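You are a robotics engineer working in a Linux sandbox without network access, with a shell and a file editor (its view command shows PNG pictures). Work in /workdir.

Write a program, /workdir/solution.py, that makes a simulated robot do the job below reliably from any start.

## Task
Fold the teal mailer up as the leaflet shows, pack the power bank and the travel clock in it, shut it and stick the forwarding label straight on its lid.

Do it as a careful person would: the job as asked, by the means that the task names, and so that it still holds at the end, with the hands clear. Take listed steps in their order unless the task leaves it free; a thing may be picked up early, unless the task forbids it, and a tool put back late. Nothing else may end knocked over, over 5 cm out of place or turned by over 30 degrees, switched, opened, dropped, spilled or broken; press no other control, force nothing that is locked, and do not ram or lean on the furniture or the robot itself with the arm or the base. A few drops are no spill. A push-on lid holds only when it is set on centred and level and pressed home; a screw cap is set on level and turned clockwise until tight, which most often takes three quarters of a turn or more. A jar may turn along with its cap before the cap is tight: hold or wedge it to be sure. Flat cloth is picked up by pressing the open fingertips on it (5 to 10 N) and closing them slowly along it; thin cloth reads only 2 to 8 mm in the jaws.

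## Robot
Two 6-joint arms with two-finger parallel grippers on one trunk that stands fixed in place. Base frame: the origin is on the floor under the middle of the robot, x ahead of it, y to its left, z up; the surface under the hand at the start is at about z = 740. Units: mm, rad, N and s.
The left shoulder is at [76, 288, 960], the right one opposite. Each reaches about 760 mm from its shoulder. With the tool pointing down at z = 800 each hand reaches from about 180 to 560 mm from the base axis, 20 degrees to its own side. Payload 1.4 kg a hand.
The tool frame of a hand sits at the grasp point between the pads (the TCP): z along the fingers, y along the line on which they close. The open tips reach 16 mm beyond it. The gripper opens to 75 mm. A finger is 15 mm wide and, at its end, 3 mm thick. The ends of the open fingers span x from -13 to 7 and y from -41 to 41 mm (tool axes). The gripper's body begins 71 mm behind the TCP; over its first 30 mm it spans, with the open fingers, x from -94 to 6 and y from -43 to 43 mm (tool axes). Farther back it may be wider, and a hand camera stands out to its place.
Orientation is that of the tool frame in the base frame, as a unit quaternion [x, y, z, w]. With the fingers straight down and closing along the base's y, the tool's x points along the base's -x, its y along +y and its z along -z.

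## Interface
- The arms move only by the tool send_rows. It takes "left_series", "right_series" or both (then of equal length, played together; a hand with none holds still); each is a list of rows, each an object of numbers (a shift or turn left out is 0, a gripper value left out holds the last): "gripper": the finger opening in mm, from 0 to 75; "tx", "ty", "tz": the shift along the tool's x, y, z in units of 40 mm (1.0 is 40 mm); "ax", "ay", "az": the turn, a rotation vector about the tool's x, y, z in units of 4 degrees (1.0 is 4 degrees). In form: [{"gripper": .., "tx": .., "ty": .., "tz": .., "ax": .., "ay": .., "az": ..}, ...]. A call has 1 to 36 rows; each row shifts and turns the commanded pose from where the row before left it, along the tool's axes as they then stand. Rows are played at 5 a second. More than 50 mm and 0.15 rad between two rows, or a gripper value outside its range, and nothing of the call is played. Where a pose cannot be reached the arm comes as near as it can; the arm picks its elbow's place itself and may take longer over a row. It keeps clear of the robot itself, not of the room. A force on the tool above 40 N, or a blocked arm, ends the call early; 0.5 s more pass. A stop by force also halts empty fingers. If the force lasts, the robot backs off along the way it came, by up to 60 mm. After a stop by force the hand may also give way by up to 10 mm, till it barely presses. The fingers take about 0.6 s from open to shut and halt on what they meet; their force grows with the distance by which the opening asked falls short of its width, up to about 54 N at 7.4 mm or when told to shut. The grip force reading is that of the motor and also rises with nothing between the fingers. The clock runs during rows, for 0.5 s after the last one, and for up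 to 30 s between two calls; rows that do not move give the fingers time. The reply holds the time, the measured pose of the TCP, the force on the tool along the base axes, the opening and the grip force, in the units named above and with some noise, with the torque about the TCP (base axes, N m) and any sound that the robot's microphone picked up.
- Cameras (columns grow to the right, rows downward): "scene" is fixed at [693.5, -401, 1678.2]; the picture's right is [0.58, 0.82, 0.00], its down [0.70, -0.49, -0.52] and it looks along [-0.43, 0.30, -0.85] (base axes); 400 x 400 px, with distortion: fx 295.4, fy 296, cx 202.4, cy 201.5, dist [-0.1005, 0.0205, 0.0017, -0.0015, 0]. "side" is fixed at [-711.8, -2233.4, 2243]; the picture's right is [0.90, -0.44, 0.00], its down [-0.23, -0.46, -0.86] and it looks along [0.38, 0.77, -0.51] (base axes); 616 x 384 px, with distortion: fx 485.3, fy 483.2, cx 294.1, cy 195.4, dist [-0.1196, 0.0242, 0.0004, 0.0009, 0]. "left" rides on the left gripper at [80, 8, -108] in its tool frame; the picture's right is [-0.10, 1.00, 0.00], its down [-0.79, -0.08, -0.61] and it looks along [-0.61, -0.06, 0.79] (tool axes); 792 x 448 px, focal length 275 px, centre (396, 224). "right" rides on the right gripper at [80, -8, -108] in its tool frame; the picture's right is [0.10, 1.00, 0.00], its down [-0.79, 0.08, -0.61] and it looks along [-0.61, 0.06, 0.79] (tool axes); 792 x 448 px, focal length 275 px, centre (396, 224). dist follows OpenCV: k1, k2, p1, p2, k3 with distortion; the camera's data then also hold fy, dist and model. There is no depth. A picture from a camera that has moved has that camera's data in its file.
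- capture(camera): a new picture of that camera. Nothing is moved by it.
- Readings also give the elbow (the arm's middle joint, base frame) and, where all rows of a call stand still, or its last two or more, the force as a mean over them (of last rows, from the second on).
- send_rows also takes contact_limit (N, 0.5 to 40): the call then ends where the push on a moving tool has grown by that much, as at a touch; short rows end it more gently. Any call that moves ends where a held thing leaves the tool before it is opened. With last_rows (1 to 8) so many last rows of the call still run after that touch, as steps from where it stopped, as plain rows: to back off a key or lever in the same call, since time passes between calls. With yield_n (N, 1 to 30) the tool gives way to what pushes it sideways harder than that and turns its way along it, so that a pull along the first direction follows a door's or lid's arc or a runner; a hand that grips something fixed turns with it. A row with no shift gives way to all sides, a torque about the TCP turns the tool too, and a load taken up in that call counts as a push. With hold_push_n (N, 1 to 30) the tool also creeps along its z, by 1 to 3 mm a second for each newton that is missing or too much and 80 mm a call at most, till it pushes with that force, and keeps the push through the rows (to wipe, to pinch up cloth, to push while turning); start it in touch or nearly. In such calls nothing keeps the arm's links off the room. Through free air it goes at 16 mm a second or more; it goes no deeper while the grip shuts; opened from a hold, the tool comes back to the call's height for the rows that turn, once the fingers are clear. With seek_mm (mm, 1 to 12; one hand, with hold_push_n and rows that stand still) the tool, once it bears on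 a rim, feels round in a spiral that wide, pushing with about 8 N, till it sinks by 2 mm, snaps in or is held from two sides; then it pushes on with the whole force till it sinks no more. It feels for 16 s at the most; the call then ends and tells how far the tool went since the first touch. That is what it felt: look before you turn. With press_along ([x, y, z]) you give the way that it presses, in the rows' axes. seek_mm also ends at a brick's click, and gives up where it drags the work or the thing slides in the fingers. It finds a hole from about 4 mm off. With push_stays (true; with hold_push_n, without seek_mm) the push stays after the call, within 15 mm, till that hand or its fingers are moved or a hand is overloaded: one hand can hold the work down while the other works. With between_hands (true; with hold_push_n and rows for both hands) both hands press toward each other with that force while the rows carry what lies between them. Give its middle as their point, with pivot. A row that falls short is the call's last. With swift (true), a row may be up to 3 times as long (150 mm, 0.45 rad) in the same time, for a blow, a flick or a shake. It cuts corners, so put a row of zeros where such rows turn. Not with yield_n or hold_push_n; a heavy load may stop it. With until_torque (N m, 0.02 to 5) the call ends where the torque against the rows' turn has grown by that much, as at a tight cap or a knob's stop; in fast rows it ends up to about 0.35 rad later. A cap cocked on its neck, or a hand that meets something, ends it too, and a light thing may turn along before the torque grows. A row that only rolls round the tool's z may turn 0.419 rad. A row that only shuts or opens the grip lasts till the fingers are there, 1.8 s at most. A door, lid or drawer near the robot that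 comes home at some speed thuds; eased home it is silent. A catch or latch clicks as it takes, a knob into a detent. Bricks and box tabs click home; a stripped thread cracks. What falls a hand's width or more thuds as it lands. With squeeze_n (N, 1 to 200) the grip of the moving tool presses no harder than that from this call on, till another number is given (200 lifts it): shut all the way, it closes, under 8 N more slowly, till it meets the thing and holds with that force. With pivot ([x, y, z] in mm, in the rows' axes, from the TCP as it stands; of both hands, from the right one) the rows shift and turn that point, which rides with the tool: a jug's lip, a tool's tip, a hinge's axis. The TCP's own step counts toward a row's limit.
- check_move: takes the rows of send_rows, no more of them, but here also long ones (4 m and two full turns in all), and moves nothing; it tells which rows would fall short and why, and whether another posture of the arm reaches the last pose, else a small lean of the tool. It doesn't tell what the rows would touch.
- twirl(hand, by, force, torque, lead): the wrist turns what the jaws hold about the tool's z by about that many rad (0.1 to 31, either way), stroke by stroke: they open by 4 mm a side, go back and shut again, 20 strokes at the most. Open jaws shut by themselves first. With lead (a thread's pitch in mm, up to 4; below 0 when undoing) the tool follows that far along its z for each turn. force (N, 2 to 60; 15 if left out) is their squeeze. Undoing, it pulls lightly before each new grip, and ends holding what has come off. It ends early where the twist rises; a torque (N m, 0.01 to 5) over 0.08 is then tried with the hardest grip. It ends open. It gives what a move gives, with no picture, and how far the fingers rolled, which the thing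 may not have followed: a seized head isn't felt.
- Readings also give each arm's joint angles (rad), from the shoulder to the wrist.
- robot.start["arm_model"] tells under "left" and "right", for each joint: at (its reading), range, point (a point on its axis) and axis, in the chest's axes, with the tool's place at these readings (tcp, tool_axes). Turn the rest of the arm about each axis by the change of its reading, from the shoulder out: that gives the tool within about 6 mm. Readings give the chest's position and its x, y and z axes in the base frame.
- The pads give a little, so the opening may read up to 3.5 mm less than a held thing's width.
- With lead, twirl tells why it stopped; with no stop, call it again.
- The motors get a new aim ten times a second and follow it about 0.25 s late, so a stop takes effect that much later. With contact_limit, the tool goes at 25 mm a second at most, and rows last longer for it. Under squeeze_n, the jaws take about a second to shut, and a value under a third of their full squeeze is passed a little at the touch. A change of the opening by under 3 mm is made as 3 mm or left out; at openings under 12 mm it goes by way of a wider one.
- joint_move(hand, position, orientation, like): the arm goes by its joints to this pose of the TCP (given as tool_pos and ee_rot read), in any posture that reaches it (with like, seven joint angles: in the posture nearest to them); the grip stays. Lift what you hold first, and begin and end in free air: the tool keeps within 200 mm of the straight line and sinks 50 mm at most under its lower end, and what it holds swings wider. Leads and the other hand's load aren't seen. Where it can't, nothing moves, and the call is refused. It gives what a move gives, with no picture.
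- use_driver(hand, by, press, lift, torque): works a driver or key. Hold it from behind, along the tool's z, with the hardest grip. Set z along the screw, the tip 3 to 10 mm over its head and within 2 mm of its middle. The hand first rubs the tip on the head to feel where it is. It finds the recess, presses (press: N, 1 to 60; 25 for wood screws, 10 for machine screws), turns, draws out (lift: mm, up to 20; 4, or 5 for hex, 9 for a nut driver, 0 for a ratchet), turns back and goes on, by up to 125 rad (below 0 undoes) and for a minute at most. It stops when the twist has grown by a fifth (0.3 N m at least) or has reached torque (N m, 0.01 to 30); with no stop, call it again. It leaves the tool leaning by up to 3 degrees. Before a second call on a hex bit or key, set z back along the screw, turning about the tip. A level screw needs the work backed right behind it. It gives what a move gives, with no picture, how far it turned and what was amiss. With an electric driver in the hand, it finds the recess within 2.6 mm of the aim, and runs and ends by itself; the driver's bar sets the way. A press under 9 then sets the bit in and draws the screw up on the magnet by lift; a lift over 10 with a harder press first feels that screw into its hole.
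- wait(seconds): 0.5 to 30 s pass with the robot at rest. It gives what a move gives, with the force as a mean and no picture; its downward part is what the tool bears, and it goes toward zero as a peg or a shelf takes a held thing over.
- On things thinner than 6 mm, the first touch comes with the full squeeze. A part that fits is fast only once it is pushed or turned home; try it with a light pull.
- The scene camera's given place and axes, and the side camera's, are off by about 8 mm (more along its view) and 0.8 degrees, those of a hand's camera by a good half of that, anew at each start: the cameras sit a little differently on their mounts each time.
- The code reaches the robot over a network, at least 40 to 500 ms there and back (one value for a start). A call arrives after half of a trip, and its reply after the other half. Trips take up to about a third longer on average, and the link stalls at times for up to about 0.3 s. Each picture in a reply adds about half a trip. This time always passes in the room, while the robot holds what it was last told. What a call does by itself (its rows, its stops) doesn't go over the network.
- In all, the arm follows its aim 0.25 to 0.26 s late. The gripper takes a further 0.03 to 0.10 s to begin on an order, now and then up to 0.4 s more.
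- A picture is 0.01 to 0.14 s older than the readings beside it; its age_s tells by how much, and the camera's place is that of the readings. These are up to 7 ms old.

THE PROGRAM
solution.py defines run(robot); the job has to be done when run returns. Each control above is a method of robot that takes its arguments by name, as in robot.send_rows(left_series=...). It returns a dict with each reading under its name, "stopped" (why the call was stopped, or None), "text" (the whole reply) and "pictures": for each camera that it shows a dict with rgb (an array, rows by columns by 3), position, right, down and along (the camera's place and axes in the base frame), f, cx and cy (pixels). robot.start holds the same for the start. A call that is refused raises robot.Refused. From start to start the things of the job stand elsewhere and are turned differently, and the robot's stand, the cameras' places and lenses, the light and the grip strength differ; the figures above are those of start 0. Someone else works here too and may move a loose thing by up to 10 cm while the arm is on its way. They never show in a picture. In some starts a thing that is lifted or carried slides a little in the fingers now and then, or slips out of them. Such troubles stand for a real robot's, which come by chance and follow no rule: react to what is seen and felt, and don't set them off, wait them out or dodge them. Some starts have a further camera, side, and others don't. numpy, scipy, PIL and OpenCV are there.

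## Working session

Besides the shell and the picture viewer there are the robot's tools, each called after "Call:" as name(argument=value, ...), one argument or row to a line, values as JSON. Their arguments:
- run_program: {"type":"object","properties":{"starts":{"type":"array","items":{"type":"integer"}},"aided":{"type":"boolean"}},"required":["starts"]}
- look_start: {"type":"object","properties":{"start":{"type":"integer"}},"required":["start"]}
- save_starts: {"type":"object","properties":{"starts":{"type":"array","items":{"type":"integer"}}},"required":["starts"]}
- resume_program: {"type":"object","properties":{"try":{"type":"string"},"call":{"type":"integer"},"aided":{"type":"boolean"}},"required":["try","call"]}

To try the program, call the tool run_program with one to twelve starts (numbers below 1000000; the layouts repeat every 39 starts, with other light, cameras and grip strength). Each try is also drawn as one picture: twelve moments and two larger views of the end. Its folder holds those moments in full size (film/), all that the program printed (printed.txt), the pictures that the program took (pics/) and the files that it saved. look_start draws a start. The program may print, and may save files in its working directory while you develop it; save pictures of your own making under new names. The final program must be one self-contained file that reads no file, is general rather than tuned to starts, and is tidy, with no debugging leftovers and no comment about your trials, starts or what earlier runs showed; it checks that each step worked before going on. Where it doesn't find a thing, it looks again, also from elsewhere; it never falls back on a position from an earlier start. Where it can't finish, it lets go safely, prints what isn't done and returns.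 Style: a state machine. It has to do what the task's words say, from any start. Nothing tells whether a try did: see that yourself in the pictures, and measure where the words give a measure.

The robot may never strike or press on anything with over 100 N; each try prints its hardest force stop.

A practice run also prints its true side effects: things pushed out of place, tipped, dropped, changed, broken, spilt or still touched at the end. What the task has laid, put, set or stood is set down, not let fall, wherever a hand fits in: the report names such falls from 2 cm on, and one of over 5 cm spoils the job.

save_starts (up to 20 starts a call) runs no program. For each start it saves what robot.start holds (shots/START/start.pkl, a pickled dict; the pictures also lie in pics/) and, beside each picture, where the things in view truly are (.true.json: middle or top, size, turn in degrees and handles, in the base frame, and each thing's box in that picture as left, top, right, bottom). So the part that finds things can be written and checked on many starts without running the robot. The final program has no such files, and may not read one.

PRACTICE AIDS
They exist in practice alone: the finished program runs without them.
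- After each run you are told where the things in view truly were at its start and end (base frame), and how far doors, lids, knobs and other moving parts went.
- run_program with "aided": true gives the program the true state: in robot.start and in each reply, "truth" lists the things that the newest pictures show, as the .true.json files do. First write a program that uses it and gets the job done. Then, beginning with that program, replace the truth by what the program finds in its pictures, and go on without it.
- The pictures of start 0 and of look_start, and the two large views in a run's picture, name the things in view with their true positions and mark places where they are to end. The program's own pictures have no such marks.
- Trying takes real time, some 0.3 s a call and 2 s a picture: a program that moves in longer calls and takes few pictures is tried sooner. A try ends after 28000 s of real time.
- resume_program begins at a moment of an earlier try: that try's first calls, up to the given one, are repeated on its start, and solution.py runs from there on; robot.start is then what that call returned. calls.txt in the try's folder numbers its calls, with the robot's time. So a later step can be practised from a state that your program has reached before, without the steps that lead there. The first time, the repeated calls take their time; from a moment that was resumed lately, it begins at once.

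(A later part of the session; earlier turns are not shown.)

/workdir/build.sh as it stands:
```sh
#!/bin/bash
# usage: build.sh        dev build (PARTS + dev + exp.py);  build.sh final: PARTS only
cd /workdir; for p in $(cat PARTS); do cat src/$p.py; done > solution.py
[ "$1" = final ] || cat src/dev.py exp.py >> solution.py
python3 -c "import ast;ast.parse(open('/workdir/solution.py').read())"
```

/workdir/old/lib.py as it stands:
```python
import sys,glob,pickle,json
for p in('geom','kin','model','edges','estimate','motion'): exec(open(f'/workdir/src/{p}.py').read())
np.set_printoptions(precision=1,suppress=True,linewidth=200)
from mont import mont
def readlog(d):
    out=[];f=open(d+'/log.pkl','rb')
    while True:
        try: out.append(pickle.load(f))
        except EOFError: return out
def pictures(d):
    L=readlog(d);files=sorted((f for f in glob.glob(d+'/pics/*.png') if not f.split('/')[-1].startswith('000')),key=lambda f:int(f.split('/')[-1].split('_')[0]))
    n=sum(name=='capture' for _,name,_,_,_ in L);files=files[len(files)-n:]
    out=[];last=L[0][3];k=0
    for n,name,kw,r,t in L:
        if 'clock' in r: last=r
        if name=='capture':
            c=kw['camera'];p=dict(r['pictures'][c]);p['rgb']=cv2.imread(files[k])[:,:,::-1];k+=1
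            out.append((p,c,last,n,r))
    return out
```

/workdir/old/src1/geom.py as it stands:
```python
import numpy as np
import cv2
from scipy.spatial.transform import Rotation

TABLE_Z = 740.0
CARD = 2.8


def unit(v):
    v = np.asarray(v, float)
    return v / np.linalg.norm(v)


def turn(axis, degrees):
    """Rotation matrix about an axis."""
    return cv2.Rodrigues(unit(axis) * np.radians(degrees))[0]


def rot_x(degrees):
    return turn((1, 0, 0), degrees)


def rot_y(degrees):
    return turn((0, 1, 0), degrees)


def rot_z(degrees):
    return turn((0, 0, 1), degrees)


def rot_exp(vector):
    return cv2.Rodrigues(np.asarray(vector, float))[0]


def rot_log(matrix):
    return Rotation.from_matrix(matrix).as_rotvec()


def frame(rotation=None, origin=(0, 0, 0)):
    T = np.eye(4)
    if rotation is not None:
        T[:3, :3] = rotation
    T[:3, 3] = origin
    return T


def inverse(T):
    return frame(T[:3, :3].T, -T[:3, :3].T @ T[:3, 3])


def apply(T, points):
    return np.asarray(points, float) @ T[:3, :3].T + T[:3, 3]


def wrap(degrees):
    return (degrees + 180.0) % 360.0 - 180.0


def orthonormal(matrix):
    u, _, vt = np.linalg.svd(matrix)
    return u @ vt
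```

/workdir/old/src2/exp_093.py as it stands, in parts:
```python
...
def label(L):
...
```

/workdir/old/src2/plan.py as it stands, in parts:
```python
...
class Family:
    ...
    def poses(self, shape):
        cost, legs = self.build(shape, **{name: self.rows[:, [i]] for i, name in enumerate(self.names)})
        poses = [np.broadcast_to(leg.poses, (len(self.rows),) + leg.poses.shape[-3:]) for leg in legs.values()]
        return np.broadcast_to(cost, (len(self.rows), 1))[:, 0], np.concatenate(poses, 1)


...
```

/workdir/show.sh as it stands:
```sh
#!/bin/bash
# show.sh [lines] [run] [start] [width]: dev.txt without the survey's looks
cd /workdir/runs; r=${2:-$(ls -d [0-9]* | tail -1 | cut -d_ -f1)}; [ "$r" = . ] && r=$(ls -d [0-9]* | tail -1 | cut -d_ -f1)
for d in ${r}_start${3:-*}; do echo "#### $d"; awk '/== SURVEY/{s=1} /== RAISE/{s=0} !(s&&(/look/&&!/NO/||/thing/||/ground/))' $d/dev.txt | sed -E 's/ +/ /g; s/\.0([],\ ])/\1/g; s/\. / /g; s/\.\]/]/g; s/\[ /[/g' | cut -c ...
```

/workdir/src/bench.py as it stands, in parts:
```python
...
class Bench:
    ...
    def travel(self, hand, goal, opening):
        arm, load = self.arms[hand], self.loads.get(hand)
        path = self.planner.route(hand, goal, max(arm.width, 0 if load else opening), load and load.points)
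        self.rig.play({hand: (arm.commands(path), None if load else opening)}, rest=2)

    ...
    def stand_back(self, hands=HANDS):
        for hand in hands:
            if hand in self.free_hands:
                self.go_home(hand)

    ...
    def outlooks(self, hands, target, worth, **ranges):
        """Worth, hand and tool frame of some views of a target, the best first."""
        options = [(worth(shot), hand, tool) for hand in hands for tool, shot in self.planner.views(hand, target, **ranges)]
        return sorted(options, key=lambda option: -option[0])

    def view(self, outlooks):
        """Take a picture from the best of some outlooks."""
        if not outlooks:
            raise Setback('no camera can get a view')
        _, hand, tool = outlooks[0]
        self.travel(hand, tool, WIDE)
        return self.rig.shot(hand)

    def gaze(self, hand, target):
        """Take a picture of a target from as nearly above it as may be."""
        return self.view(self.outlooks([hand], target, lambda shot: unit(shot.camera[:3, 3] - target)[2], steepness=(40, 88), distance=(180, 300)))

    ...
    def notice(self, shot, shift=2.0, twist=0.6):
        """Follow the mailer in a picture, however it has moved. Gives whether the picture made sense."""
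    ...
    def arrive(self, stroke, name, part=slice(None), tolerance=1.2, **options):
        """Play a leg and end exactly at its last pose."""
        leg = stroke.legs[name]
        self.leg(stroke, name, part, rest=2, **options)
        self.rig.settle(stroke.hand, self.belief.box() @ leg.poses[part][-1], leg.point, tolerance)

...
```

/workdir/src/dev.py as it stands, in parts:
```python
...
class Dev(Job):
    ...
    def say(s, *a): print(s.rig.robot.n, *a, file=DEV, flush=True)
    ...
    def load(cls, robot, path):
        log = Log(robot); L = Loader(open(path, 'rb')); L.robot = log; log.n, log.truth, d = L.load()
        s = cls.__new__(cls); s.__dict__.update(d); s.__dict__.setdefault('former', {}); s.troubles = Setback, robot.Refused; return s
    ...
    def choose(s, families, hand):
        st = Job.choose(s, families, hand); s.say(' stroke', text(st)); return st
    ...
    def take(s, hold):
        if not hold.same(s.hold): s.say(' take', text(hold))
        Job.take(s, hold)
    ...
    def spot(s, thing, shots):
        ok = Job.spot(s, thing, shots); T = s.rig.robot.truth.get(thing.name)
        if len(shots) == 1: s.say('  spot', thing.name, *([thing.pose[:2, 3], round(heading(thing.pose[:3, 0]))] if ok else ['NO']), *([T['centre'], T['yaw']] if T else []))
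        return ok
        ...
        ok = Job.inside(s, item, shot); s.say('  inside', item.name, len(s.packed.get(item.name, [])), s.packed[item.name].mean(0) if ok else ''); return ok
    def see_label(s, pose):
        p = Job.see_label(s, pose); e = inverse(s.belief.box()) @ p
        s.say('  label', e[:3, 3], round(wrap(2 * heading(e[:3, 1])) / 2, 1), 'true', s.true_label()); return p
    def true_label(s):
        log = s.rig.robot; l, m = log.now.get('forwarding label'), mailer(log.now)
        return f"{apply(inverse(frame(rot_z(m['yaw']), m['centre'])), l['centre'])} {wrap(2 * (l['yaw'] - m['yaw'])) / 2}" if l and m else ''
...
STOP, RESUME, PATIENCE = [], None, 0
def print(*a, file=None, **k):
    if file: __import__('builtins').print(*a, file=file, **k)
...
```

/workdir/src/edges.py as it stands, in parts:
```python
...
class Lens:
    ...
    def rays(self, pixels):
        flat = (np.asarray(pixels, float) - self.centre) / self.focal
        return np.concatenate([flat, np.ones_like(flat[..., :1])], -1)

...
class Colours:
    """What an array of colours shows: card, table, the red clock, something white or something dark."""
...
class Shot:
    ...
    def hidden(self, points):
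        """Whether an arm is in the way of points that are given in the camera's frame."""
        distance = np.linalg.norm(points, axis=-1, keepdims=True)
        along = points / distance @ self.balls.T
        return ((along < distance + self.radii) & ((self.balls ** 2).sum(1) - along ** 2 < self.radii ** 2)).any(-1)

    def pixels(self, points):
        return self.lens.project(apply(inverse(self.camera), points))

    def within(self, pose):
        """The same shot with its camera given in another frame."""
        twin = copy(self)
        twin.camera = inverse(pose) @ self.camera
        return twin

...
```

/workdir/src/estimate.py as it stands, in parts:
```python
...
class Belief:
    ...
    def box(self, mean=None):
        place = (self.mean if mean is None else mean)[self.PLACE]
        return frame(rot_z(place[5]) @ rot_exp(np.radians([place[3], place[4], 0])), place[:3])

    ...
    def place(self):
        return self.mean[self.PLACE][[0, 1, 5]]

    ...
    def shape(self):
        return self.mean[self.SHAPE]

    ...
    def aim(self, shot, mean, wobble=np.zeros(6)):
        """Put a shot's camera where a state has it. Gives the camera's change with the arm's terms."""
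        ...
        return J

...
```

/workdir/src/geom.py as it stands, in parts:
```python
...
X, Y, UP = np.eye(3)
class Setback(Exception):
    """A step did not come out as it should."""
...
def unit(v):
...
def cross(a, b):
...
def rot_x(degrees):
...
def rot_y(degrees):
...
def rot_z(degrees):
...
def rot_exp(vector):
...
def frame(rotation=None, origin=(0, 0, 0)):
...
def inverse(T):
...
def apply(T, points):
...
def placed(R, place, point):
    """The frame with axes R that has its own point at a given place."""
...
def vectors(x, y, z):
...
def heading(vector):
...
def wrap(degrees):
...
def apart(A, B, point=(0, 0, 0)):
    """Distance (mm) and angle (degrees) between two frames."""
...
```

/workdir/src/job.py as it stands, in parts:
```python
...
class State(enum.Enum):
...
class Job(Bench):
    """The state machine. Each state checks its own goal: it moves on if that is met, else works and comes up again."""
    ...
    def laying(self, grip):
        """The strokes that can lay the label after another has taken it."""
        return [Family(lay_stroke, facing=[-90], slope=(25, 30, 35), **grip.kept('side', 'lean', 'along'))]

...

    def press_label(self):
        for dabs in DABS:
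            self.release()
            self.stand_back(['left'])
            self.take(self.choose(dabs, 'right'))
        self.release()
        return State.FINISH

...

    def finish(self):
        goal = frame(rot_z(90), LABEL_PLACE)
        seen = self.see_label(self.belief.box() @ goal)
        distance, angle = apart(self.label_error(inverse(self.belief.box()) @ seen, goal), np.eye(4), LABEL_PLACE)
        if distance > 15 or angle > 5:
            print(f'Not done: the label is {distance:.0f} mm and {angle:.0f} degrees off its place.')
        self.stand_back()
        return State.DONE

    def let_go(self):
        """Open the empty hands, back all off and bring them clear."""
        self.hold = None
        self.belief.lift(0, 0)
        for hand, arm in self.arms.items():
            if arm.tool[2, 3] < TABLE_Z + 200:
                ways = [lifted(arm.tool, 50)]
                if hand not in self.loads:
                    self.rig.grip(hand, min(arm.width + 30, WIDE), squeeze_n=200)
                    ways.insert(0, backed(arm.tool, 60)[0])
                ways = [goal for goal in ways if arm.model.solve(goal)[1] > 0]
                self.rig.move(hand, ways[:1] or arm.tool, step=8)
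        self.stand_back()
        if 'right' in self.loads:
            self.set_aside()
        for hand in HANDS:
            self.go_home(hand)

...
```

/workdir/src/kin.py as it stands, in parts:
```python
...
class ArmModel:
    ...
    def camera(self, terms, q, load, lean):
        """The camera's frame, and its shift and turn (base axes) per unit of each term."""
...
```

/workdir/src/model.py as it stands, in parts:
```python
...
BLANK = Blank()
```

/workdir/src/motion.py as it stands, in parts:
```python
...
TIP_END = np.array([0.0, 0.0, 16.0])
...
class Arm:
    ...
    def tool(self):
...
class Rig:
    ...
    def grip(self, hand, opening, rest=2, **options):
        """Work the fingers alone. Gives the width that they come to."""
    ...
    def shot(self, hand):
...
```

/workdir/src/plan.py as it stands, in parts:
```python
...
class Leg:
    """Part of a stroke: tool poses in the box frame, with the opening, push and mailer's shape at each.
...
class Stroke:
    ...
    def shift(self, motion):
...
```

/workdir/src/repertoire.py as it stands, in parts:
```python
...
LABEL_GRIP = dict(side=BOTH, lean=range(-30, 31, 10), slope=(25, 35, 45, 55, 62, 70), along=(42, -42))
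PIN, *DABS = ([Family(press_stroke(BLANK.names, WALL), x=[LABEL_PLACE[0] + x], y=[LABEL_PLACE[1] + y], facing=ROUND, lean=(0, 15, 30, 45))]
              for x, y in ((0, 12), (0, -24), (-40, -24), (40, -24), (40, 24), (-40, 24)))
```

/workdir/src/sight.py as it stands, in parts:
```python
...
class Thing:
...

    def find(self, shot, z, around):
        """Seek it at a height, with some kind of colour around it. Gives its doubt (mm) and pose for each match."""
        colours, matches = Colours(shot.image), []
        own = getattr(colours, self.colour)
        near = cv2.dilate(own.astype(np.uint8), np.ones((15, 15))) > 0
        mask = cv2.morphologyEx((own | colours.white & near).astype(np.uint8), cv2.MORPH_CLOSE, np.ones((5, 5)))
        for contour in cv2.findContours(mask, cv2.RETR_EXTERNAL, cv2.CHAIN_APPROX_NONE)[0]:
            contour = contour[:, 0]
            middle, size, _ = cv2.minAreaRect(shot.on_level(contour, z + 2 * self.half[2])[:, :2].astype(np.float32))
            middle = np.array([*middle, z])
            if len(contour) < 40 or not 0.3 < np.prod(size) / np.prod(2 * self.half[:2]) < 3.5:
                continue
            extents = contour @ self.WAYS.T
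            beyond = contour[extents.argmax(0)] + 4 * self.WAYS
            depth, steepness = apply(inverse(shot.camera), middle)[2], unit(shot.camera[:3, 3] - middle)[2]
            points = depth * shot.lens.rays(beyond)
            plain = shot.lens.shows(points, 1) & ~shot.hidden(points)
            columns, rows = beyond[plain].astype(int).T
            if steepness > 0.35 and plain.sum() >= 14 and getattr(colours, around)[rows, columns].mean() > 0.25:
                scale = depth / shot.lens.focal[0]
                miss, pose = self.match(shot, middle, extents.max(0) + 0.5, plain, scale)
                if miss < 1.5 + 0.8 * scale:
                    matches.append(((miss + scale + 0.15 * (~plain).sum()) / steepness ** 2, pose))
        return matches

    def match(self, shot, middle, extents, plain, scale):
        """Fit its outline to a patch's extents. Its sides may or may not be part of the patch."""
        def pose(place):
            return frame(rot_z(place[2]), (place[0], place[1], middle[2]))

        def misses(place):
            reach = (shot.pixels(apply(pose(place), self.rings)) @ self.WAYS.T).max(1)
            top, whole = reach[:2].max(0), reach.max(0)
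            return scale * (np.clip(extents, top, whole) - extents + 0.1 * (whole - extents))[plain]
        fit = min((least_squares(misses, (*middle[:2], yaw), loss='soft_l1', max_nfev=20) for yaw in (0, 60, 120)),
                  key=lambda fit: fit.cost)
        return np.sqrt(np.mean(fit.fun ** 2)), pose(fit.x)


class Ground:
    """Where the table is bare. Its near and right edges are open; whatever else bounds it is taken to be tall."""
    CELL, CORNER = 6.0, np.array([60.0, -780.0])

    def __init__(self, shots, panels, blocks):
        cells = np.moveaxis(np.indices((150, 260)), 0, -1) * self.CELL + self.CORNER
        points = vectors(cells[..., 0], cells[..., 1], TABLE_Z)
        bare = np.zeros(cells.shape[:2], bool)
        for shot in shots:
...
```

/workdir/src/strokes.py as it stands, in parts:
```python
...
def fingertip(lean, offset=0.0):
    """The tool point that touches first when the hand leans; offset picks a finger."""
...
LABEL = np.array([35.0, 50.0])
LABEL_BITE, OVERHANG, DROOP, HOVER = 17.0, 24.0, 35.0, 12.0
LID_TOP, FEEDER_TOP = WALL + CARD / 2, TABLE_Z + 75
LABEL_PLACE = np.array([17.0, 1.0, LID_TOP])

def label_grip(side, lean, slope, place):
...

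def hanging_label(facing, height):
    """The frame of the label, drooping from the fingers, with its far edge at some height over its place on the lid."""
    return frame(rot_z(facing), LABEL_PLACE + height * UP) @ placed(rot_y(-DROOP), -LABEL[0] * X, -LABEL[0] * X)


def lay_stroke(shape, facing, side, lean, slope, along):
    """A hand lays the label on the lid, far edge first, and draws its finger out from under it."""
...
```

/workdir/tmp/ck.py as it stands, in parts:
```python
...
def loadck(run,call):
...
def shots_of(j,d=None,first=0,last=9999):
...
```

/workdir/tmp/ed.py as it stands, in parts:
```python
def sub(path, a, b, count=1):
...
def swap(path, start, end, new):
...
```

```bash
cd /workdir; python3 pics.py -f 794_left,797_left,804_right,806_right,808_right,809_scene -s .7 -k 2 2>&1 | tail -1; cat pics.py | head -30
```

```text
ValueError: max() iterable argument is empty
import sys,glob,cv2
sys.path.insert(0,'/workdir/tmp')
from mont import mont
import argparse
a=argparse.ArgumentParser();a.add_argument('-d',default='');a.add_argument('-c',default='');a.add_argument('-n',type=int,default=6);a.add_argument('-s',type=float,default=0.8);a.add_argument('-k',type=int,default=2);a.add_argument('-f',default='');a.add_argument('--crop',default='');a.add_argument('--film',action='store_true')
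a=a.parse_args()
d=sorted(glob.glob('/workdir/runs/'+a.d+'*'))[-1]
fs=sorted(glob.glob(d+('/film/*.png' if a.film else '/pics/*'+a.c+'*.png')),key=lambda f:(len(f.split('/')[-1].split('_')[0]),f))
if a.f: fs=[f for f in fs if f.split('/')[-1].split('_')[0].lstrip('0') in a.f.split(',')]
else: fs=fs[-a.n:]
ims=[cv2.imread(f) for f in fs]
if a.crop: x0,y0,x1,y1=map(int,a.crop.split(','));ims=[i[y0:y1,x0:x1] for i in ims]
cv2.imwrite('/workdir/tmp/a.png',mont(ims,a.k,a.s,[f.split('/')[-1][:-4] for f in fs]));print(d,[f.split('/')[-1] for f in fs])
```

```bash
cd /workdir; python3 pics.py -f 794,797,804,806,808,809 -s .7 -k 2 2>&1 | tail -1
```

```text
/workdir/runs/113_start6 ['794_left.png', '797_left.png', '804_right.png', '806_right.png', '808_right.png', '809_scene.png']
```

View /workdir/tmp/a.png

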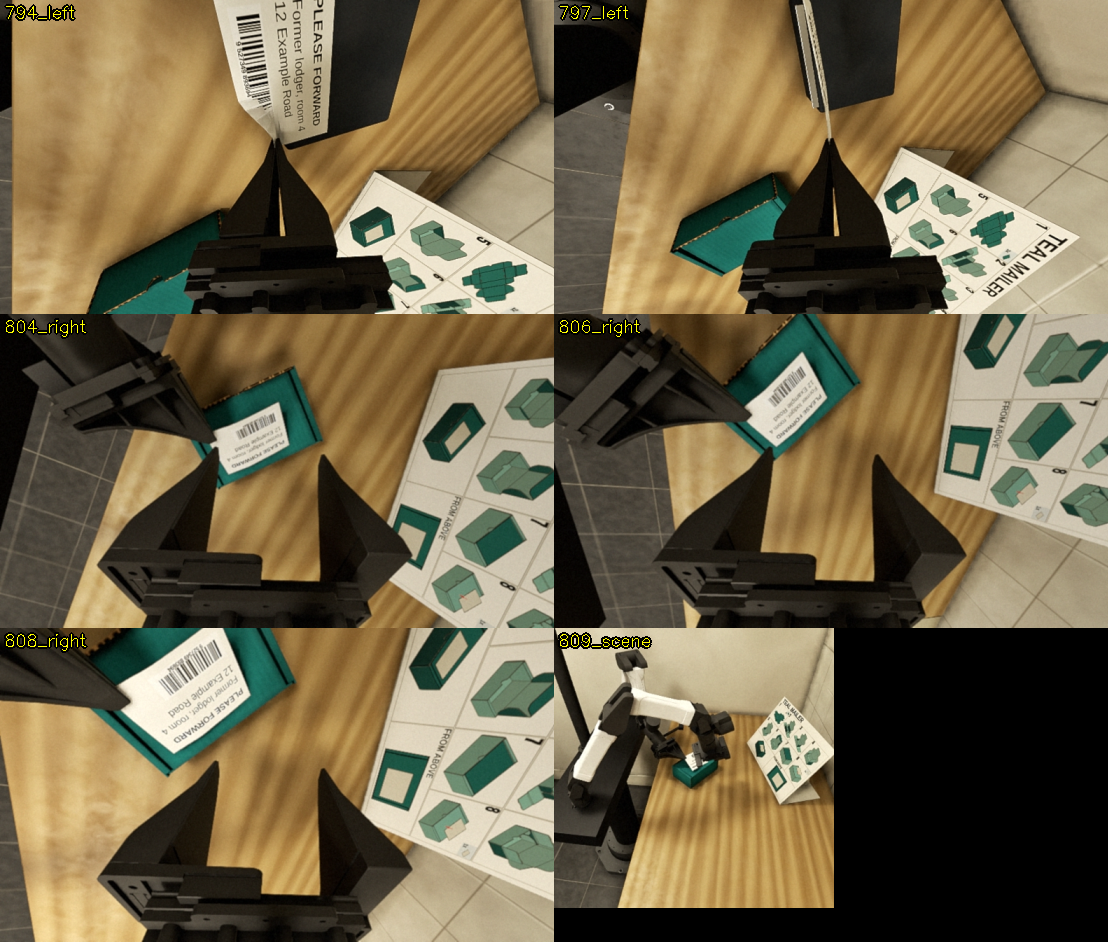

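```bash
cd /workdir; cat tmp/ck.py; grep -n "class Shot" -A62 src/*.py | cut -d- -f3- | head -90; python3 - <<'E'
import pickle
f=open('/workdir/runs/113_start6/log.pkl','rb')
while True:
    try: n,name,kw,r,t=pickle.load(f)
    except EOFError: break
    if n in (739,743):
        print([t for t in r.get('truth',[]) if 'label' in t['name']])
E
```

```text
from lib import *
_d=os.getcwd(); os.chdir('/workdir/tmp'); exec(compile(open('/workdir/src/dev.py').read(),'dev.py','exec')); os.chdir(_d)
def loadck(run,call):
    d=glob.glob(f'/workdir/runs/{run}*')[0]; L=Loader(open(f'{d}/ck_{call}.pkl','rb')); L.robot=None; n,truth,dd=L.load()
    j=Job.__new__(Job); j.__dict__.update(dd); j.truth=truth; j.dir=d; return j
def shots_of(j,d=None,first=0,last=9999):
    out={}
    for p,c,r,n,rr in pictures(d or j.dir):
        if c in HANDS and first<=n<=last:
            for a in j.arms.values(): a.read(r); a.resync()
            s=Shot(j.arms[c],j.arms[c].q,[a.balls[0] for a in j.arms.values()],cv2.GaussianBlur(np.ascontiguousarray(p['rgb']),(0,0),.7)); s.truth={t['name']:t for t in rr.get('truth',[])}; out[n]=s
    return out
from builtins import print
src/edges.py:73:class Shot:
    """A hand camera's picture, or one that is only planned, with the motor angles and the arms' bulk."""

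    def __init__(self, arm, q, balls, image=None):
        self.hand, self.lens, self.q, self.load, self.lean = arm.hand, arm.lens, q, arm.model.load(q), arm.lean
        self.camera = arm.model.camera(arm.model.terms, q, self.load, self.lean)[0]
        self.image = image
        balls = np.reshape(apply(inverse(self.camera), balls), (-1, 3))
        radii = np.resize(Bulk.RADII, len(balls)) + 2
        ahead = (balls[:, 2] > 0) & (np.linalg.norm(balls, axis=1) > radii + 15)
        self.balls, self.radii = balls[ahead], radii[ahead]

    def hidden(self, points):
        """Whether an arm is in the way of points that are given in the camera's frame."""
        distance = np.linalg.norm(points, axis=-1, keepdims=True)
        along = points / distance @ self.balls.T
        return ((along < distance + self.radii) & ((self.balls ** 2).sum(1) - along ** 2 < self.radii ** 2)).any(-1)

    def pixels(self, points):
        return self.lens.project(apply(inverse(self.camera), points))

    def within(self, pose):
        """The same shot with its camera given in another frame."""
        twin = copy(self)
        twin.camera = inverse(pose) @ self.camera
        return twin

    def on_level(self, pixels, z):
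        """Where the rays through pixels meet a height."""
        rays = self.lens.rays(pixels) @ self.camera[:3, :3].T
        return self.camera[:3, 3] + rays * (z - self.camera[2, 3]) / np.minimum(rays[..., 2:], -0.02)
[{'name': 'forwarding label', 'centre': [443.0, -10.0, 830.0], 'size': [100.0, 70.0, 0.0], 'yaw': -128.0, 'tilt': 34, 'foot_top_z': [805.0, 855.0]}, {'name': 'label feeder', 'centre': [453.0, 336.0, 777.0], 'size': [120.0, 118.0, 75.0], 'yaw': -53.0, 'tilt': 0, 'foot_top_z': [740.0, 815.0]}]
[{'name': 'forwarding label', 'centre': [443.0, -10.0, 831.0], 'size': [100.0, 70.0, 0.0], 'yaw': -128.0, 'tilt': 34, 'foot_top_z': [806.0, 855.0]}, {'name': 'label feeder', 'centre': [453.0, 336.0, 777.0], 'size': [120.0, 118.0, 75.0], 'yaw': -53.0, 'tilt': 0, 'foot_top_z': [740.0, 815.0]}]
```

```bash
cd /workdir; ./build.sh final; cat > tmp/l5.py <<'E'
from ck import *
j=loadck('113',744); S=shots_of(j,first=739,last=743); box=j.belief.box(); arm=j.arms['left']
tip=apply(inverse(box)@arm.tool,TIP_END); print('tip',tip)
for n,s in S.items():
    j.belief.aim(s,j.belief.mean); print(n,(inverse(box)@s.camera)[:3,3]); res=[]
    for a in (15,22,29,36):
        for b in (0,8,16,24,32):
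            g=np.array([35-17,42,0.]); R=rot_z(-90)@rot_y(-a)@rot_x(b)
            plane=box@placed(R,tip,g)
            t=j.label; old=t.match; keep=[]
            t.match=lambda *k: keep.append(old(*k)) or keep[-1]
            t.find(s.within(plane),0,'card'); del t.match
            for miss,p in keep: res.append((miss,a,b,p[:2,3],wrap(2*heading(p[:3,0]))/2))
    for r in sorted(res,key=lambda r:r[0])[:5]: print('  ',f'{r[0]:.2f}',r[1],r[2],r[3],f'{r[4]:.1f}')
E
cd tmp; python3 l5.py
```

```text
tip [ 54.4  -6.6 107.4]
739 [ -4.   -2.3 355. ]
   1.36 29 16 [-10.9 -11.4] -8.6
   2.04 36 8 [-9.3 -6.9] -4.0
   2.21 29 8 [-5.8 -6.4] -3.8
   2.22 22 24 [-10.9 -18.3] -9.7
   2.24 22 16 [ -7.4 -11. ] -5.6
741 [  0.3  -1.7 352.5]
   1.27 29 16 [-10.6 -11.5] -8.1
   1.33 22 24 [-10.5 -18.6] -9.3
   1.93 15 24 [ -6.4 -18.8] -6.0
   2.04 36 8 [-9.4 -7.1] -1.5
   2.20 22 16 [ -7.7 -11.1] -5.7
743 [ -3.1  20.  288.5]
```

```bash
cd /workdir; grep -n "^def \|^class " src/geom.py; grep -n "def placed" -A5 src/geom.py; grep -n "def rot_exp" -A5 src/geom.py; grep -n "class Colours" -A22 src/*.py | cut -d- -f3-; cat tmp/ed.py
```

```text
24:class Setback(Exception):
30:def unit(v):
35:def cross(a, b):
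40:def turn(axis, degrees):
47:def rot_x(degrees):
51:def rot_y(degrees):
55:def rot_z(degrees):
59:def rot_exp(vector):
63:def rot_log(matrix):
67:def frame(rotation=None, origin=(0, 0, 0)):
74:def rotate(R, vectors):
78:def inverse(T):
83:def apply(T, points):
89:def placed(R, place, point):
94:def backed(poses, distances):
99:def lifted(poses, heights):
103:def pointing(along, camera_side):
110:def vectors(x, y, z):
114:def sin(degrees):
118:def cos(degrees):
122:def heading(vector):
126:def wrap(degrees):
130:def orthonormal(matrix):
135:def blend(A, B, t, point=(0, 0, 0)):
141:def apart(A, B, point=(0, 0, 0)):
147:def densify(start, goals, step, angle=5.0, point=(0, 0, 0)):
89:def placed(R, place, point):
90-    """The frame with axes R that has its own point at a given place."""
91-    return frame(R, np.asarray(place, float) - rotate(R, point))
92-
93-
94-def backed(poses, distances):
59:def rot_exp(vector):
60-    return cv2.Rodrigues(np.asarray(vector, float))[0]
61-
62-
63-def rot_log(matrix):
64-    return Rotation.from_matrix(matrix).as_rotvec()
src/edges.py:26:class Colours:
    """What an array of colours shows: card, table, the red clock, something white or something dark."""

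    def __init__(self, rgb):
        r, g, b = np.moveaxis(rgb.astype(np.float32), -1, 0)
        self.tint, self.bright = g - r, np.maximum(r, g)
        self.teal, warm = self.tint / (g + r + 20), (r - b) / (r + b + 40)
        self.card = self.teal > 0.17
        self.red = (self.teal < -0.3) & (r > 50)
        self.table = (warm > 0.18) & (self.bright > 55) & ~self.red
        self.white = (warm < 0.16) & (np.abs(self.teal) < 0.1) & (self.bright > 105)
        self.dark = (self.bright < 100) & ~self.card & ~self.table & ~self.red


def sample(image, pixels):
    """Values of an image at a two-dimensional array of pixels."""
    pixels = np.clip(pixels, -1e4, 1e4).astype(np.float32)
    return cv2.remap(image, pixels[..., 0], pixels[..., 1], cv2.INTER_LINEAR, borderMode=cv2.BORDER_REPLICATE)


def peaks(strength, offsets):
    """Place and height of each row's highest peak, to a fraction of a step."""
    rows = np.arange(len(strength))
def sub(path, a, b, count=1):
    path='/workdir/src/'+path+'.py'; s = open(path).read(); assert a in s, (path, a); open(path, 'w').write(s.replace(a, b, count))
def swap(path, start, end, new):
    path='/workdir/src/'+path+'.py'; s = open(path).read(); i=s.index(start); j=s.index(end,i+len(start)) if end else len(s); open(path,'w').write(s[:i]+new+s[j:])
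```

```bash
cd /workdir; python3 - <<'E'
import sys; sys.path.insert(0,'tmp')
from ed import *
sub('sight','''    def find(self, shot, z, around):
        """Seek it at a height, with some kind of colour around it. Gives its doubt (mm) and pose for each match."""''',
'''    def find(self, shot, z, around, hinge=None):
        """Seek it at a height, with some kind of colour around it. Gives its doubt (mm) and pose for each match.

        If it sags from a hinge, the pose is the one that it would have if it did not.
        """''')
sub('sight','plain, scale)\n                if','plain, scale, hinge)\n                if')
swap('sight','    def match(self','class Ground','''    def match(self, shot, middle, extents, plain, scale, hinge):
        """Fit its outline to a patch's extents. Its sides may or may not be part of the patch."""
        usual = np.zeros(0) if hinge is None else 0.25 * cross(UP, unit(middle - hinge))[:2]

        def pose(place):
            return frame(rot_z(place[2]), (place[0], place[1], middle[2]))

        def misses(place):
            sag = np.eye(4) if hinge is None else placed(rot_exp([*place[3:], 0]), hinge, hinge)
            reach = (shot.pixels(apply(sag @ pose(place), self.rings)) @ self.WAYS.T).max(1)
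            top, whole = reach[:2].max(0), reach.max(0)
            return np.r_[scale * (np.clip(extents, top, whole) - extents + 0.1 * (whole - extents))[plain], 6 * (place[3:] - usual)]
        fit = min((least_squares(misses, (*middle[:2], yaw, *usual), loss='soft_l1', max_nfev=20) for yaw in (0, 60, 120)),
                  key=lambda fit: fit.cost)
        return np.sqrt(np.mean(fit.fun ** 2)), pose(fit.x)


''')
E
./build.sh final; cat > tmp/l5.py <<'E'
from ck import *
j=loadck('113',744); S=shots_of(j,first=739,last=743); box=j.belief.box(); arm=j.arms['left']
plane=arm.tool@inverse(label_grip(-1,0,0,vectors(18,42,0)))
for n,s in S.items():
    j.belief.aim(s,j.belief.mean); t=j.label; old=t.match; keep=[]
    t.match=lambda *k: keep.append((k[3].sum(),*old(*k))) or keep[-1][1:]
    m=t.find(s.within(plane),0,'card',vectors(18,42,0)*.75); del t.match
    print(n,len(m),[(a,round(b,2),p[:2,3],wrap(2*heading(p[:3,0]))/2) for a,b,p in keep])
s=S[743]; c=Colours(s.image); im=s.image.copy(); im[c.white]=(255,0,255)
px=np.moveaxis(np.indices(im.shape[:2])[::-1],0,-1); h=s.hidden(200*s.lens.rays(px)); im[h]=im[h]//2+(0,100,0); cv2.imwrite('a.png',im[...,::-1])
E
cd tmp; python3 l5.py
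```

```text
739 1 [(np.int64(20), np.float64(1.47), array([-5.6, -7.2]), np.float64(-2.991178791523197))]
741 1 [(np.int64(18), np.float64(1.69), array([-6.5, -7.1]), np.float64(-0.036375766087928696))]
743 0 []
```

View /workdir/tmp/a.png

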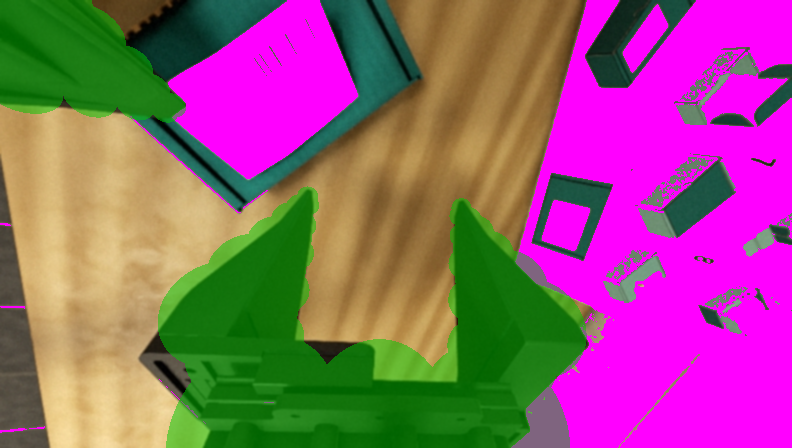

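View /workdir/runs/113_start6/pics/808_right.png

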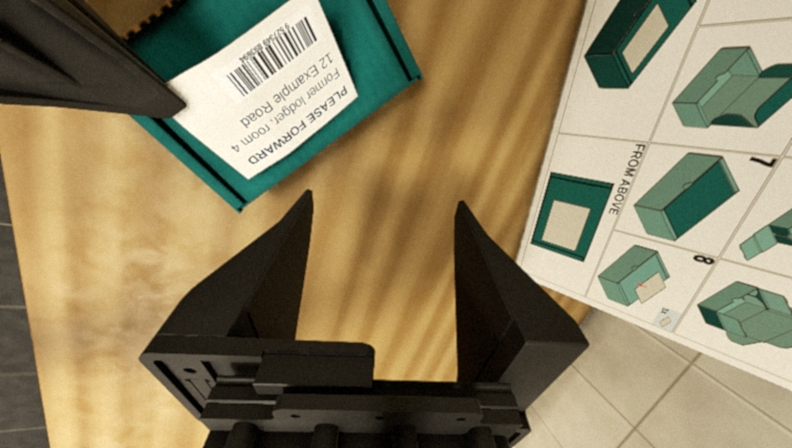

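```bash
cd /workdir; python3 - <<'E'
import sys; sys.path.insert(0,'tmp')
from ed import *
sub('strokes',"LABEL_BITE, OVERHANG, DROOP, HOVER = 17.0, 24.0, 35.0, 12.0","LABEL_BITE, OVERHANG = 17.0, 24.0")
sub('strokes',"LABEL_PLACE = np.array([17.0, 1.0, LID_TOP])","LABEL_PLACE = frame(rot_z(-90), (17.0, 1.0, LID_TOP))")
swap('strokes','def hanging_label',None,'''def lay_stroke(shape, side, lean, slope, along):
    """A hand lays the label on the lid, its drooping far corner first, and draws its finger out from under it."""
    def leg(heights, opening, out=0.0):
        slack = np.minimum(heights, 50) ** 2 / 170 * (opening == 0)
        place = vectors(LABEL[0] - LABEL_BITE + out - 0.9 * slack, along - 0.44 * np.sign(along) * slack, heights)
        return Leg(LABEL_PLACE @ label_grip(side, lean, slope, place), opening, shape, fingertip(lean), BLANK.names)
    return 0.3 * (slope - 20), {
        'near': leg(np.array([90, 72]), 0.0),
        'down': leg(np.array([58, 46, 34, 20, 5.5]), 0.0),
        'out': leg(np.array([7, 7, 12, 45]), 10.0, np.array([2, 20, 45, 60]))}
''')
sub('repertoire',"x=[LABEL_PLACE[0] + x], y=[LABEL_PLACE[1] + y]","x=[LABEL_PLACE[0, 3] + x], y=[LABEL_PLACE[1, 3] + y]")
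sub('job',"facing=[-90], slope=(25, 30, 35)","slope=(25, 30, 35)")
sub('bench','''    def gaze(self, hand, target):
        """Take a picture of a target from as nearly above it as may be."""
        return self.view(self.outlooks([hand], target, lambda shot: unit(shot.camera[:3, 3] - target)[2], steepness=(40, 88), distance=(180, 300)))''',
'''    def gaze(self, hand, target, nearest=180):
        """Take a picture of a target from as nearly above it as may be."""
        ranges = dict(steepness=(40, 88), distance=(nearest, 300))
        return self.view(self.outlooks([hand], target, lambda shot: unit(shot.camera[:3, 3] - target)[2], **ranges))''')
swap('job','    def see_label','    def press_label','''    def see_label(self, pose, hinge=None):
        """The pose of the label in a frame that it should have, over the lid, if it can be seen there."""
        for _ in range(3):
            shot = self.gaze('right', pose[:3, 3], 215)
            self.notice(shot)
            for _, seen in self.label.find(shot.within(pose), 0, 'card', hinge):
                if np.linalg.norm(seen[:3, 3]) < 50:
                    return frame(rot_z(wrap(2 * heading(seen[:3, 0])) / 2), seen[:3, 3])
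        return None

    def lay_label(self):
        if 'left' not in self.loads:
            return State.PEEL_LABEL
        stroke, arm = self.choose(self.laying(self.loads['left'].stroke), 'left'), self.arms['left']
        side, lean, along = (stroke.values[name][0] for name in ('side', 'lean', 'along'))
        tip = vectors(LABEL[0] - LABEL_BITE, along, 0)
        self.travel('left', self.belief.box() @ stroke.legs['near'].poses[0], 0)
        self.arrive(stroke, 'near', slice(1, None), step=6)
        seen = self.see_label(arm.tool @ inverse(label_grip(side, lean, 0, tip)), 0.75 * tip)
        if seen is None:
            if self.spot(self.label, [self.gaze('left', self.label.pose[:3, 3])]):
                del self.loads['left']
            raise Setback('the label is not to be seen in the fingers')
        stroke.shift(LABEL_PLACE @ inverse(seen) @ inverse(LABEL_PLACE))
        self.arrive(stroke, 'down', slice(0, 1), step=4)
        self.leg(stroke, 'down', slice(1, None), step=4, rest=1)
        self.take(self.choose(PIN, 'right'))
        self.rig.grip('left', 10)
        del self.loads['left']
        self.leg(stroke, 'out', step=4, rest=1)
        return State.PRESS_LABEL

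''')
swap('job','    def finish','    def let_go','''    def finish(self):
        seen = self.see_label(self.belief.box() @ LABEL_PLACE)
        if seen is None or (np.array(apart(seen, np.eye(4))) > (15, 5)).any():
            print('Not done: the label is not seen to lie straight in its place.')
        self.stand_back()
        return State.DONE

''')
swap('dev','    def see_label','    def true_label','''    def see_label(s, *a):
        e = Job.see_label(s, *a)
        s.say('  label', *([] if e is None else [e[:2, 3], round(heading(e[:3, 0]), 1)]), 'true', s.true_label()); return e
''')
E
cat > exp.py <<'E'
STOP=[]; Dev.SPY=True; PATIENCE=0
RESUME='/workdir/runs/108_start6/ck_705.pkl'
LABEL_GRIP.update(slope=[70])
_leg = Dev.leg
def leg(s, stroke, name, *a, **k):
    _leg(s, stroke, name, *a, **k)
    if name in ('out',): s.rig.shot('left'); s.rig.shot('right')
Dev.leg = leg
_see = Dev.see_label
def see(s, pose, hinge=None):
    e = _see(s, pose, hinge)
    if hinge is not None: _see(s, pose, hinge); return frame(None, e[:3, 3])
    return e
Dev.see_label = see
E
./build.sh
```

```text
(no output)
```

Call:
resume_program(
  try="108_start6",
  call=705,
  aided=true,
)

```text
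start 6: the program ran to its end; ended at 1445 s after 99 calls; force stops 0; side effects: none; picture: runs/114_start6/film.png
truly, at the start (base frame, mm): teal mailer middle [368.0, -40.0, 741.0], turned -69.0 degrees; power bank middle [574.0, -422.0, 748.0], turned 136.0 degrees; teal mailer inside top [372.0, -38.0, 743.0], turned -69.0 degrees; travel clock middle [410.0, -395.0, 749.0], turned -167.0 degrees; forwarding label middle [415.0, 307.0, 815.0], turned -52.0 degrees; teal mailer left front ear middle [248.0, 31.0, 741.0], turned to -0.0 degrees (shut 90.0, open 0.0); teal mailer left outer wall middle [325.0, 72.0, 741.0], turned to -0.0 degrees (shut 90.0, open 0.0); teal mailer left wall top middle [312.0, 105.0, 741.0], turned to -0.0 degrees (shut 90.0, open 0.0); teal mailer left inner wall middle [300.0, 137.0, 741.0], turned to 0.0 degrees (shut 90.0, open 0.0); teal mailer front wall middle [287.0, -71.0, 741.0], turned to 0.0 degrees (shut 90.0, open 0.0); teal mailer left back ear middle [409.0, 94.0, 741.0], turned to 0.0 degrees (shut 90.0, open 0.0); teal mailer back wall middle [451.0, -8.0, 741.0], turned to -0.0 degrees (shut 90.0, open 0.0); teal mailer left lid wing middle [495.0, 117.0, 741.0], turned to 0.0 degrees (shut 90.0, open 0.0); teal mailer right front ear middle [328.0, -174.0, 741.0], turned to -0.0 degrees (shut 90.0, open 0.0); teal mailer right outer wall middle [412.0, -151.0, 741.0], turned to -0.0 degrees (shut 90.0, open 0.0); teal mailer lid middle [531.0, 24.0, 741.0], turned to 0.0 degrees (shut 90.0, open 0.0)
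truly, at the end (base frame, mm): teal mailer middle [441.0, 3.0, 741.0], turned -129.0 degrees; forwarding label middle [427.0, -6.0, 804.0], turned -131.0 degrees; label feeder middle [453.0, 336.0, 777.0], turned -52.0 degrees; teal mailer right wall top middle [387.0, -63.0, 805.0], turned to 82.0 degrees (shut 90.0, open 0.0); teal mailer right outer wall middle [385.0, -65.0, 773.0], turned to 89.6 degrees (shut 90.0, open 0.0); teal mailer right inner wall middle [389.0, -60.0, 774.0], turned to 97.3 degrees (shut 90.0, open 0.0); teal mailer front wall middle [397.0, 39.0, 773.0], turned to 89.4 degrees (shut 90.0, open 0.0); teal mailer tuck flap middle [399.0, 37.0, 772.0], turned to 88.1 degrees (shut 90.0, open 0.0); teal mailer left wall top middle [494.0, 69.0, 805.0], turned to 87.1 degrees (shut 90.0, open 0.0); teal mailer left inner wall middle [492.0, 66.0, 774.0], turned to 92.3 degrees (shut 90.0, open 0.0); teal mailer lid middle [441.0, 3.0, 802.0], turned to 91.4 degrees (shut 90.0, open 0.0); teal mailer back wall middle [484.0, -32.0, 773.0], turned to 91.0 degrees (shut 90.0, open 0.0)
truly, parts that move: teal mailer left front ear turns from 90 (shut) to 0 (open) degrees: -0 at the start, -0 to 89.5 on the way, 89.5 at the end; teal mailer left outer wall turns from 90 (shut) to 0 (open) degrees: -0 at the start, -0 to 89.6 on the way, 89.6 at the end; teal mailer left wall top turns from 90 (shut) to 0 (open) degrees: -0 at the start, -0 to 87.1 on the way, 87.1 at the end; teal mailer left inner wall turns from 90 (shut) to 0 (open) degrees: 0 at the start, 0 to 92.3 on the way, 92.3 at the end; teal mailer front wall turns from 90 (shut) to 0 (open) degrees: 0 at the start, 0 to 89.4 on the way, 89.4 at the end; teal mailer left back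 ear turns from 90 (shut) to 0 (open) degrees: 0 at the start, 0 to 0 on the way, 0 at the end; teal mailer back wall turns from 90 (shut) to 0 (open) degrees: -0 at the start, -0 to 91.1 on the way, 91 at the end; teal mailer left lid wing turns from 90 (shut) to 0 (open) degrees: 0 at the start, 0 to 94.3 on the way, 94.3 at the end
```

```bash
cd /workdir; ./show.sh 90 . '*' 200 | sed 's/None None None//; s/b=91 f=89 lid=91 tuck=88//' | grep -v "spy shut"
```

```text
#### 114_start6
705 == PEEL_LABEL cpu 1 clock 1270
708 spot forwarding label [405.5 304.3] -143 [415, 307, 815] -52.0
715 spy in [-187.2 -172.7 68.8] w 67 F [1.5 0.9 1.5]   wR=90 
729 spy peel [-186.3 -176.1 86.3] w 0.1 F [-1.7 -1.6 -3.3]   wR=90 
731 spy lift [-176.1 -179.3 173.9] w 0.1 F [-0.9 -0.2 -3.3]   wR=90 
731 == LAY_LABEL cpu 2 clock 1310
731 stroke l slope=25 side=-1 lean=0 along=42 m=15
738 look r 212 0.95 [430.2 6.5 -130.1] f=90 b=89 lid=88(91) tuck=90? wR=89? wL=91?
738 label [2.1 -5.1] -0.4 true 
740 look r 201 0.93 [429.8 6.5 -130 ] f=90 b=89 lid=87(91) tuck=90? wR=89? wL=91?
740 label [-0.1 -7.2] -0.1 true 
742 spy down [57.5 -2.8 117.2] w 0.1 F [-0.7 -2.1 2.7]   wL=94 wR=90 
747 spy down [63.9 -19.5 64.4] w 0.1 F [-1.4 -1.1 3.7]   wL=94 wR=90 
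747 stroke r x=17 y=13 facing=300 lean=15 m=15
747 take r x=17 y=13 facing=300 lean=15 m=15
749 look r 165 0.85 [429.6 5.8 -129.8] f=90 b=89 lid=90 tuck=90? wR=89? wL=91?
752 spy press [14.6 8.6 63.3] w 0 F [2.4 -0.6 6.7]   wR=90 
755 spy out [64.3 -76.5 107.7] w 10.1 F [0.3 3.4 -5.4]   wR=90 
757 == PRESS_LABEL cpu 4 clock 1357
760 stroke r x=17 y=-23 facing=0 lean=15 m=15
760 take r x=17 y=-23 facing=0 lean=15 m=15
762 look r 137 0.99 [427.1 5.6 -129.6] d[-14 3 -1] f=90 b=89 lid=93 tuck=90? wR=89? wL=91?
766 spy press [19.6 -30.2 62 ] w 0 F [2.6 -1.3 5.8] [441, 3, 741] -129 0  wL=94 wR=90 [15.8 -5.2 63 ] -2.0
768 stroke r x=-23 y=-23 facing=210 lean=30 m=28
768 take r x=-23 y=-23 facing=210 lean=30 m=28
770 look r 265 0.86 [431.5 2.2 -129.8] d[-10 -1 -1] f=90 b=90 lid=95(91) tuck=90? wR=89? wL=91?
775 spy press [-22.5 -24 63.3] w 0 F [3.4 -0.9 8 ] [441, 3, 741] -129 0  wR=90 [15.8 -5.2 63 ] -2.0
777 stroke r x=57 y=-23 facing=0 lean=15 m=17
777 take r x=57 y=-23 facing=0 lean=15 m=17
779 look r 136 0.97 [428.2 4.2 -129.6] d[-13 1 -1] f=90 b=90 lid=93 tuck=90? wR=89? wL=91?
782 spy press [59.7 -27.6 61.8] w 0 F [0.2 -0.7 6.1] [441, 3, 741] -129 0  wL=94 wR=90 [15.8 -5.2 63 ] -2.0
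784 stroke r x=57 y=25 facing=150 lean=15 m=14
784 take r x=57 y=25 facing=150 lean=15 m=14
787 look r 179 0.88 [429.7 2.4 -129.5] d[-11 -1 -1] f=90 b=90 lid=94 tuck=90? wR=89? wL=91?
790 spy press [60.3 25.1 63.7] w 0 F [0.9 -0.5 7 ] [441, 3, 741] -129 0  wL=94 wR=90 [15.8 -5.2 63 ] -2.0
792 stroke r x=-23 y=25 facing=210 lean=30 m=27
792 take r x=-23 y=25 facing=210 lean=30 m=27
794 look r 202 0.89 [430 4.1 -129.7] d[-11 1 -1] f=90 b=90 lid=96?(91) tuck=90? wR=89? wL=91?
799 spy press [-23.3 25.9 65.5] w 0 F [0.1 -0.2 7.2] [441, 3, 741] -129 0  wL=94 wR=90 [15.8 -5.2 63 ] -2.0
801 == FINISH cpu 8 clock 1436
803 look r 213 0.89 [430.7 5.4 -129.9] d[-10 2 -1] f=90 b=90 lid=92? tuck=90? wR=89? wL=91?
803 label [4.4 -3.2] -1.9 true [15.8 -5.2 63 ] -2.0
804 end cpu 8 clock 1445
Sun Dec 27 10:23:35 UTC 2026
```

```bash
cd /workdir; ls runs/114_start6/pics | tail -30 | tr '\n' ' '; python3 pics.py -f 803,805,821,822,868 -s .7 -k 2 | tail -1
```

```text
817_scene.json 817_scene.png 820_scene.json 820_scene.png 821_left.json 821_left.png 822_right.json 822_right.png 827_right.json 827_right.png 831_scene.json 831_scene.png 835_right.json 835_right.png 840_scene.json 840_scene.png 844_right.json 844_right.png 847_scene.json 847_scene.png 852_right.json 852_right.png 855_scene.json 855_scene.png 859_right.json 859_right.png 864_scene.json 864_scene.png 868_right.json 868_right.png /workdir/runs/114_start6 ['803_right.png', '805_right.png', '821_left.png', '822_right.png', '868_right.png']
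```

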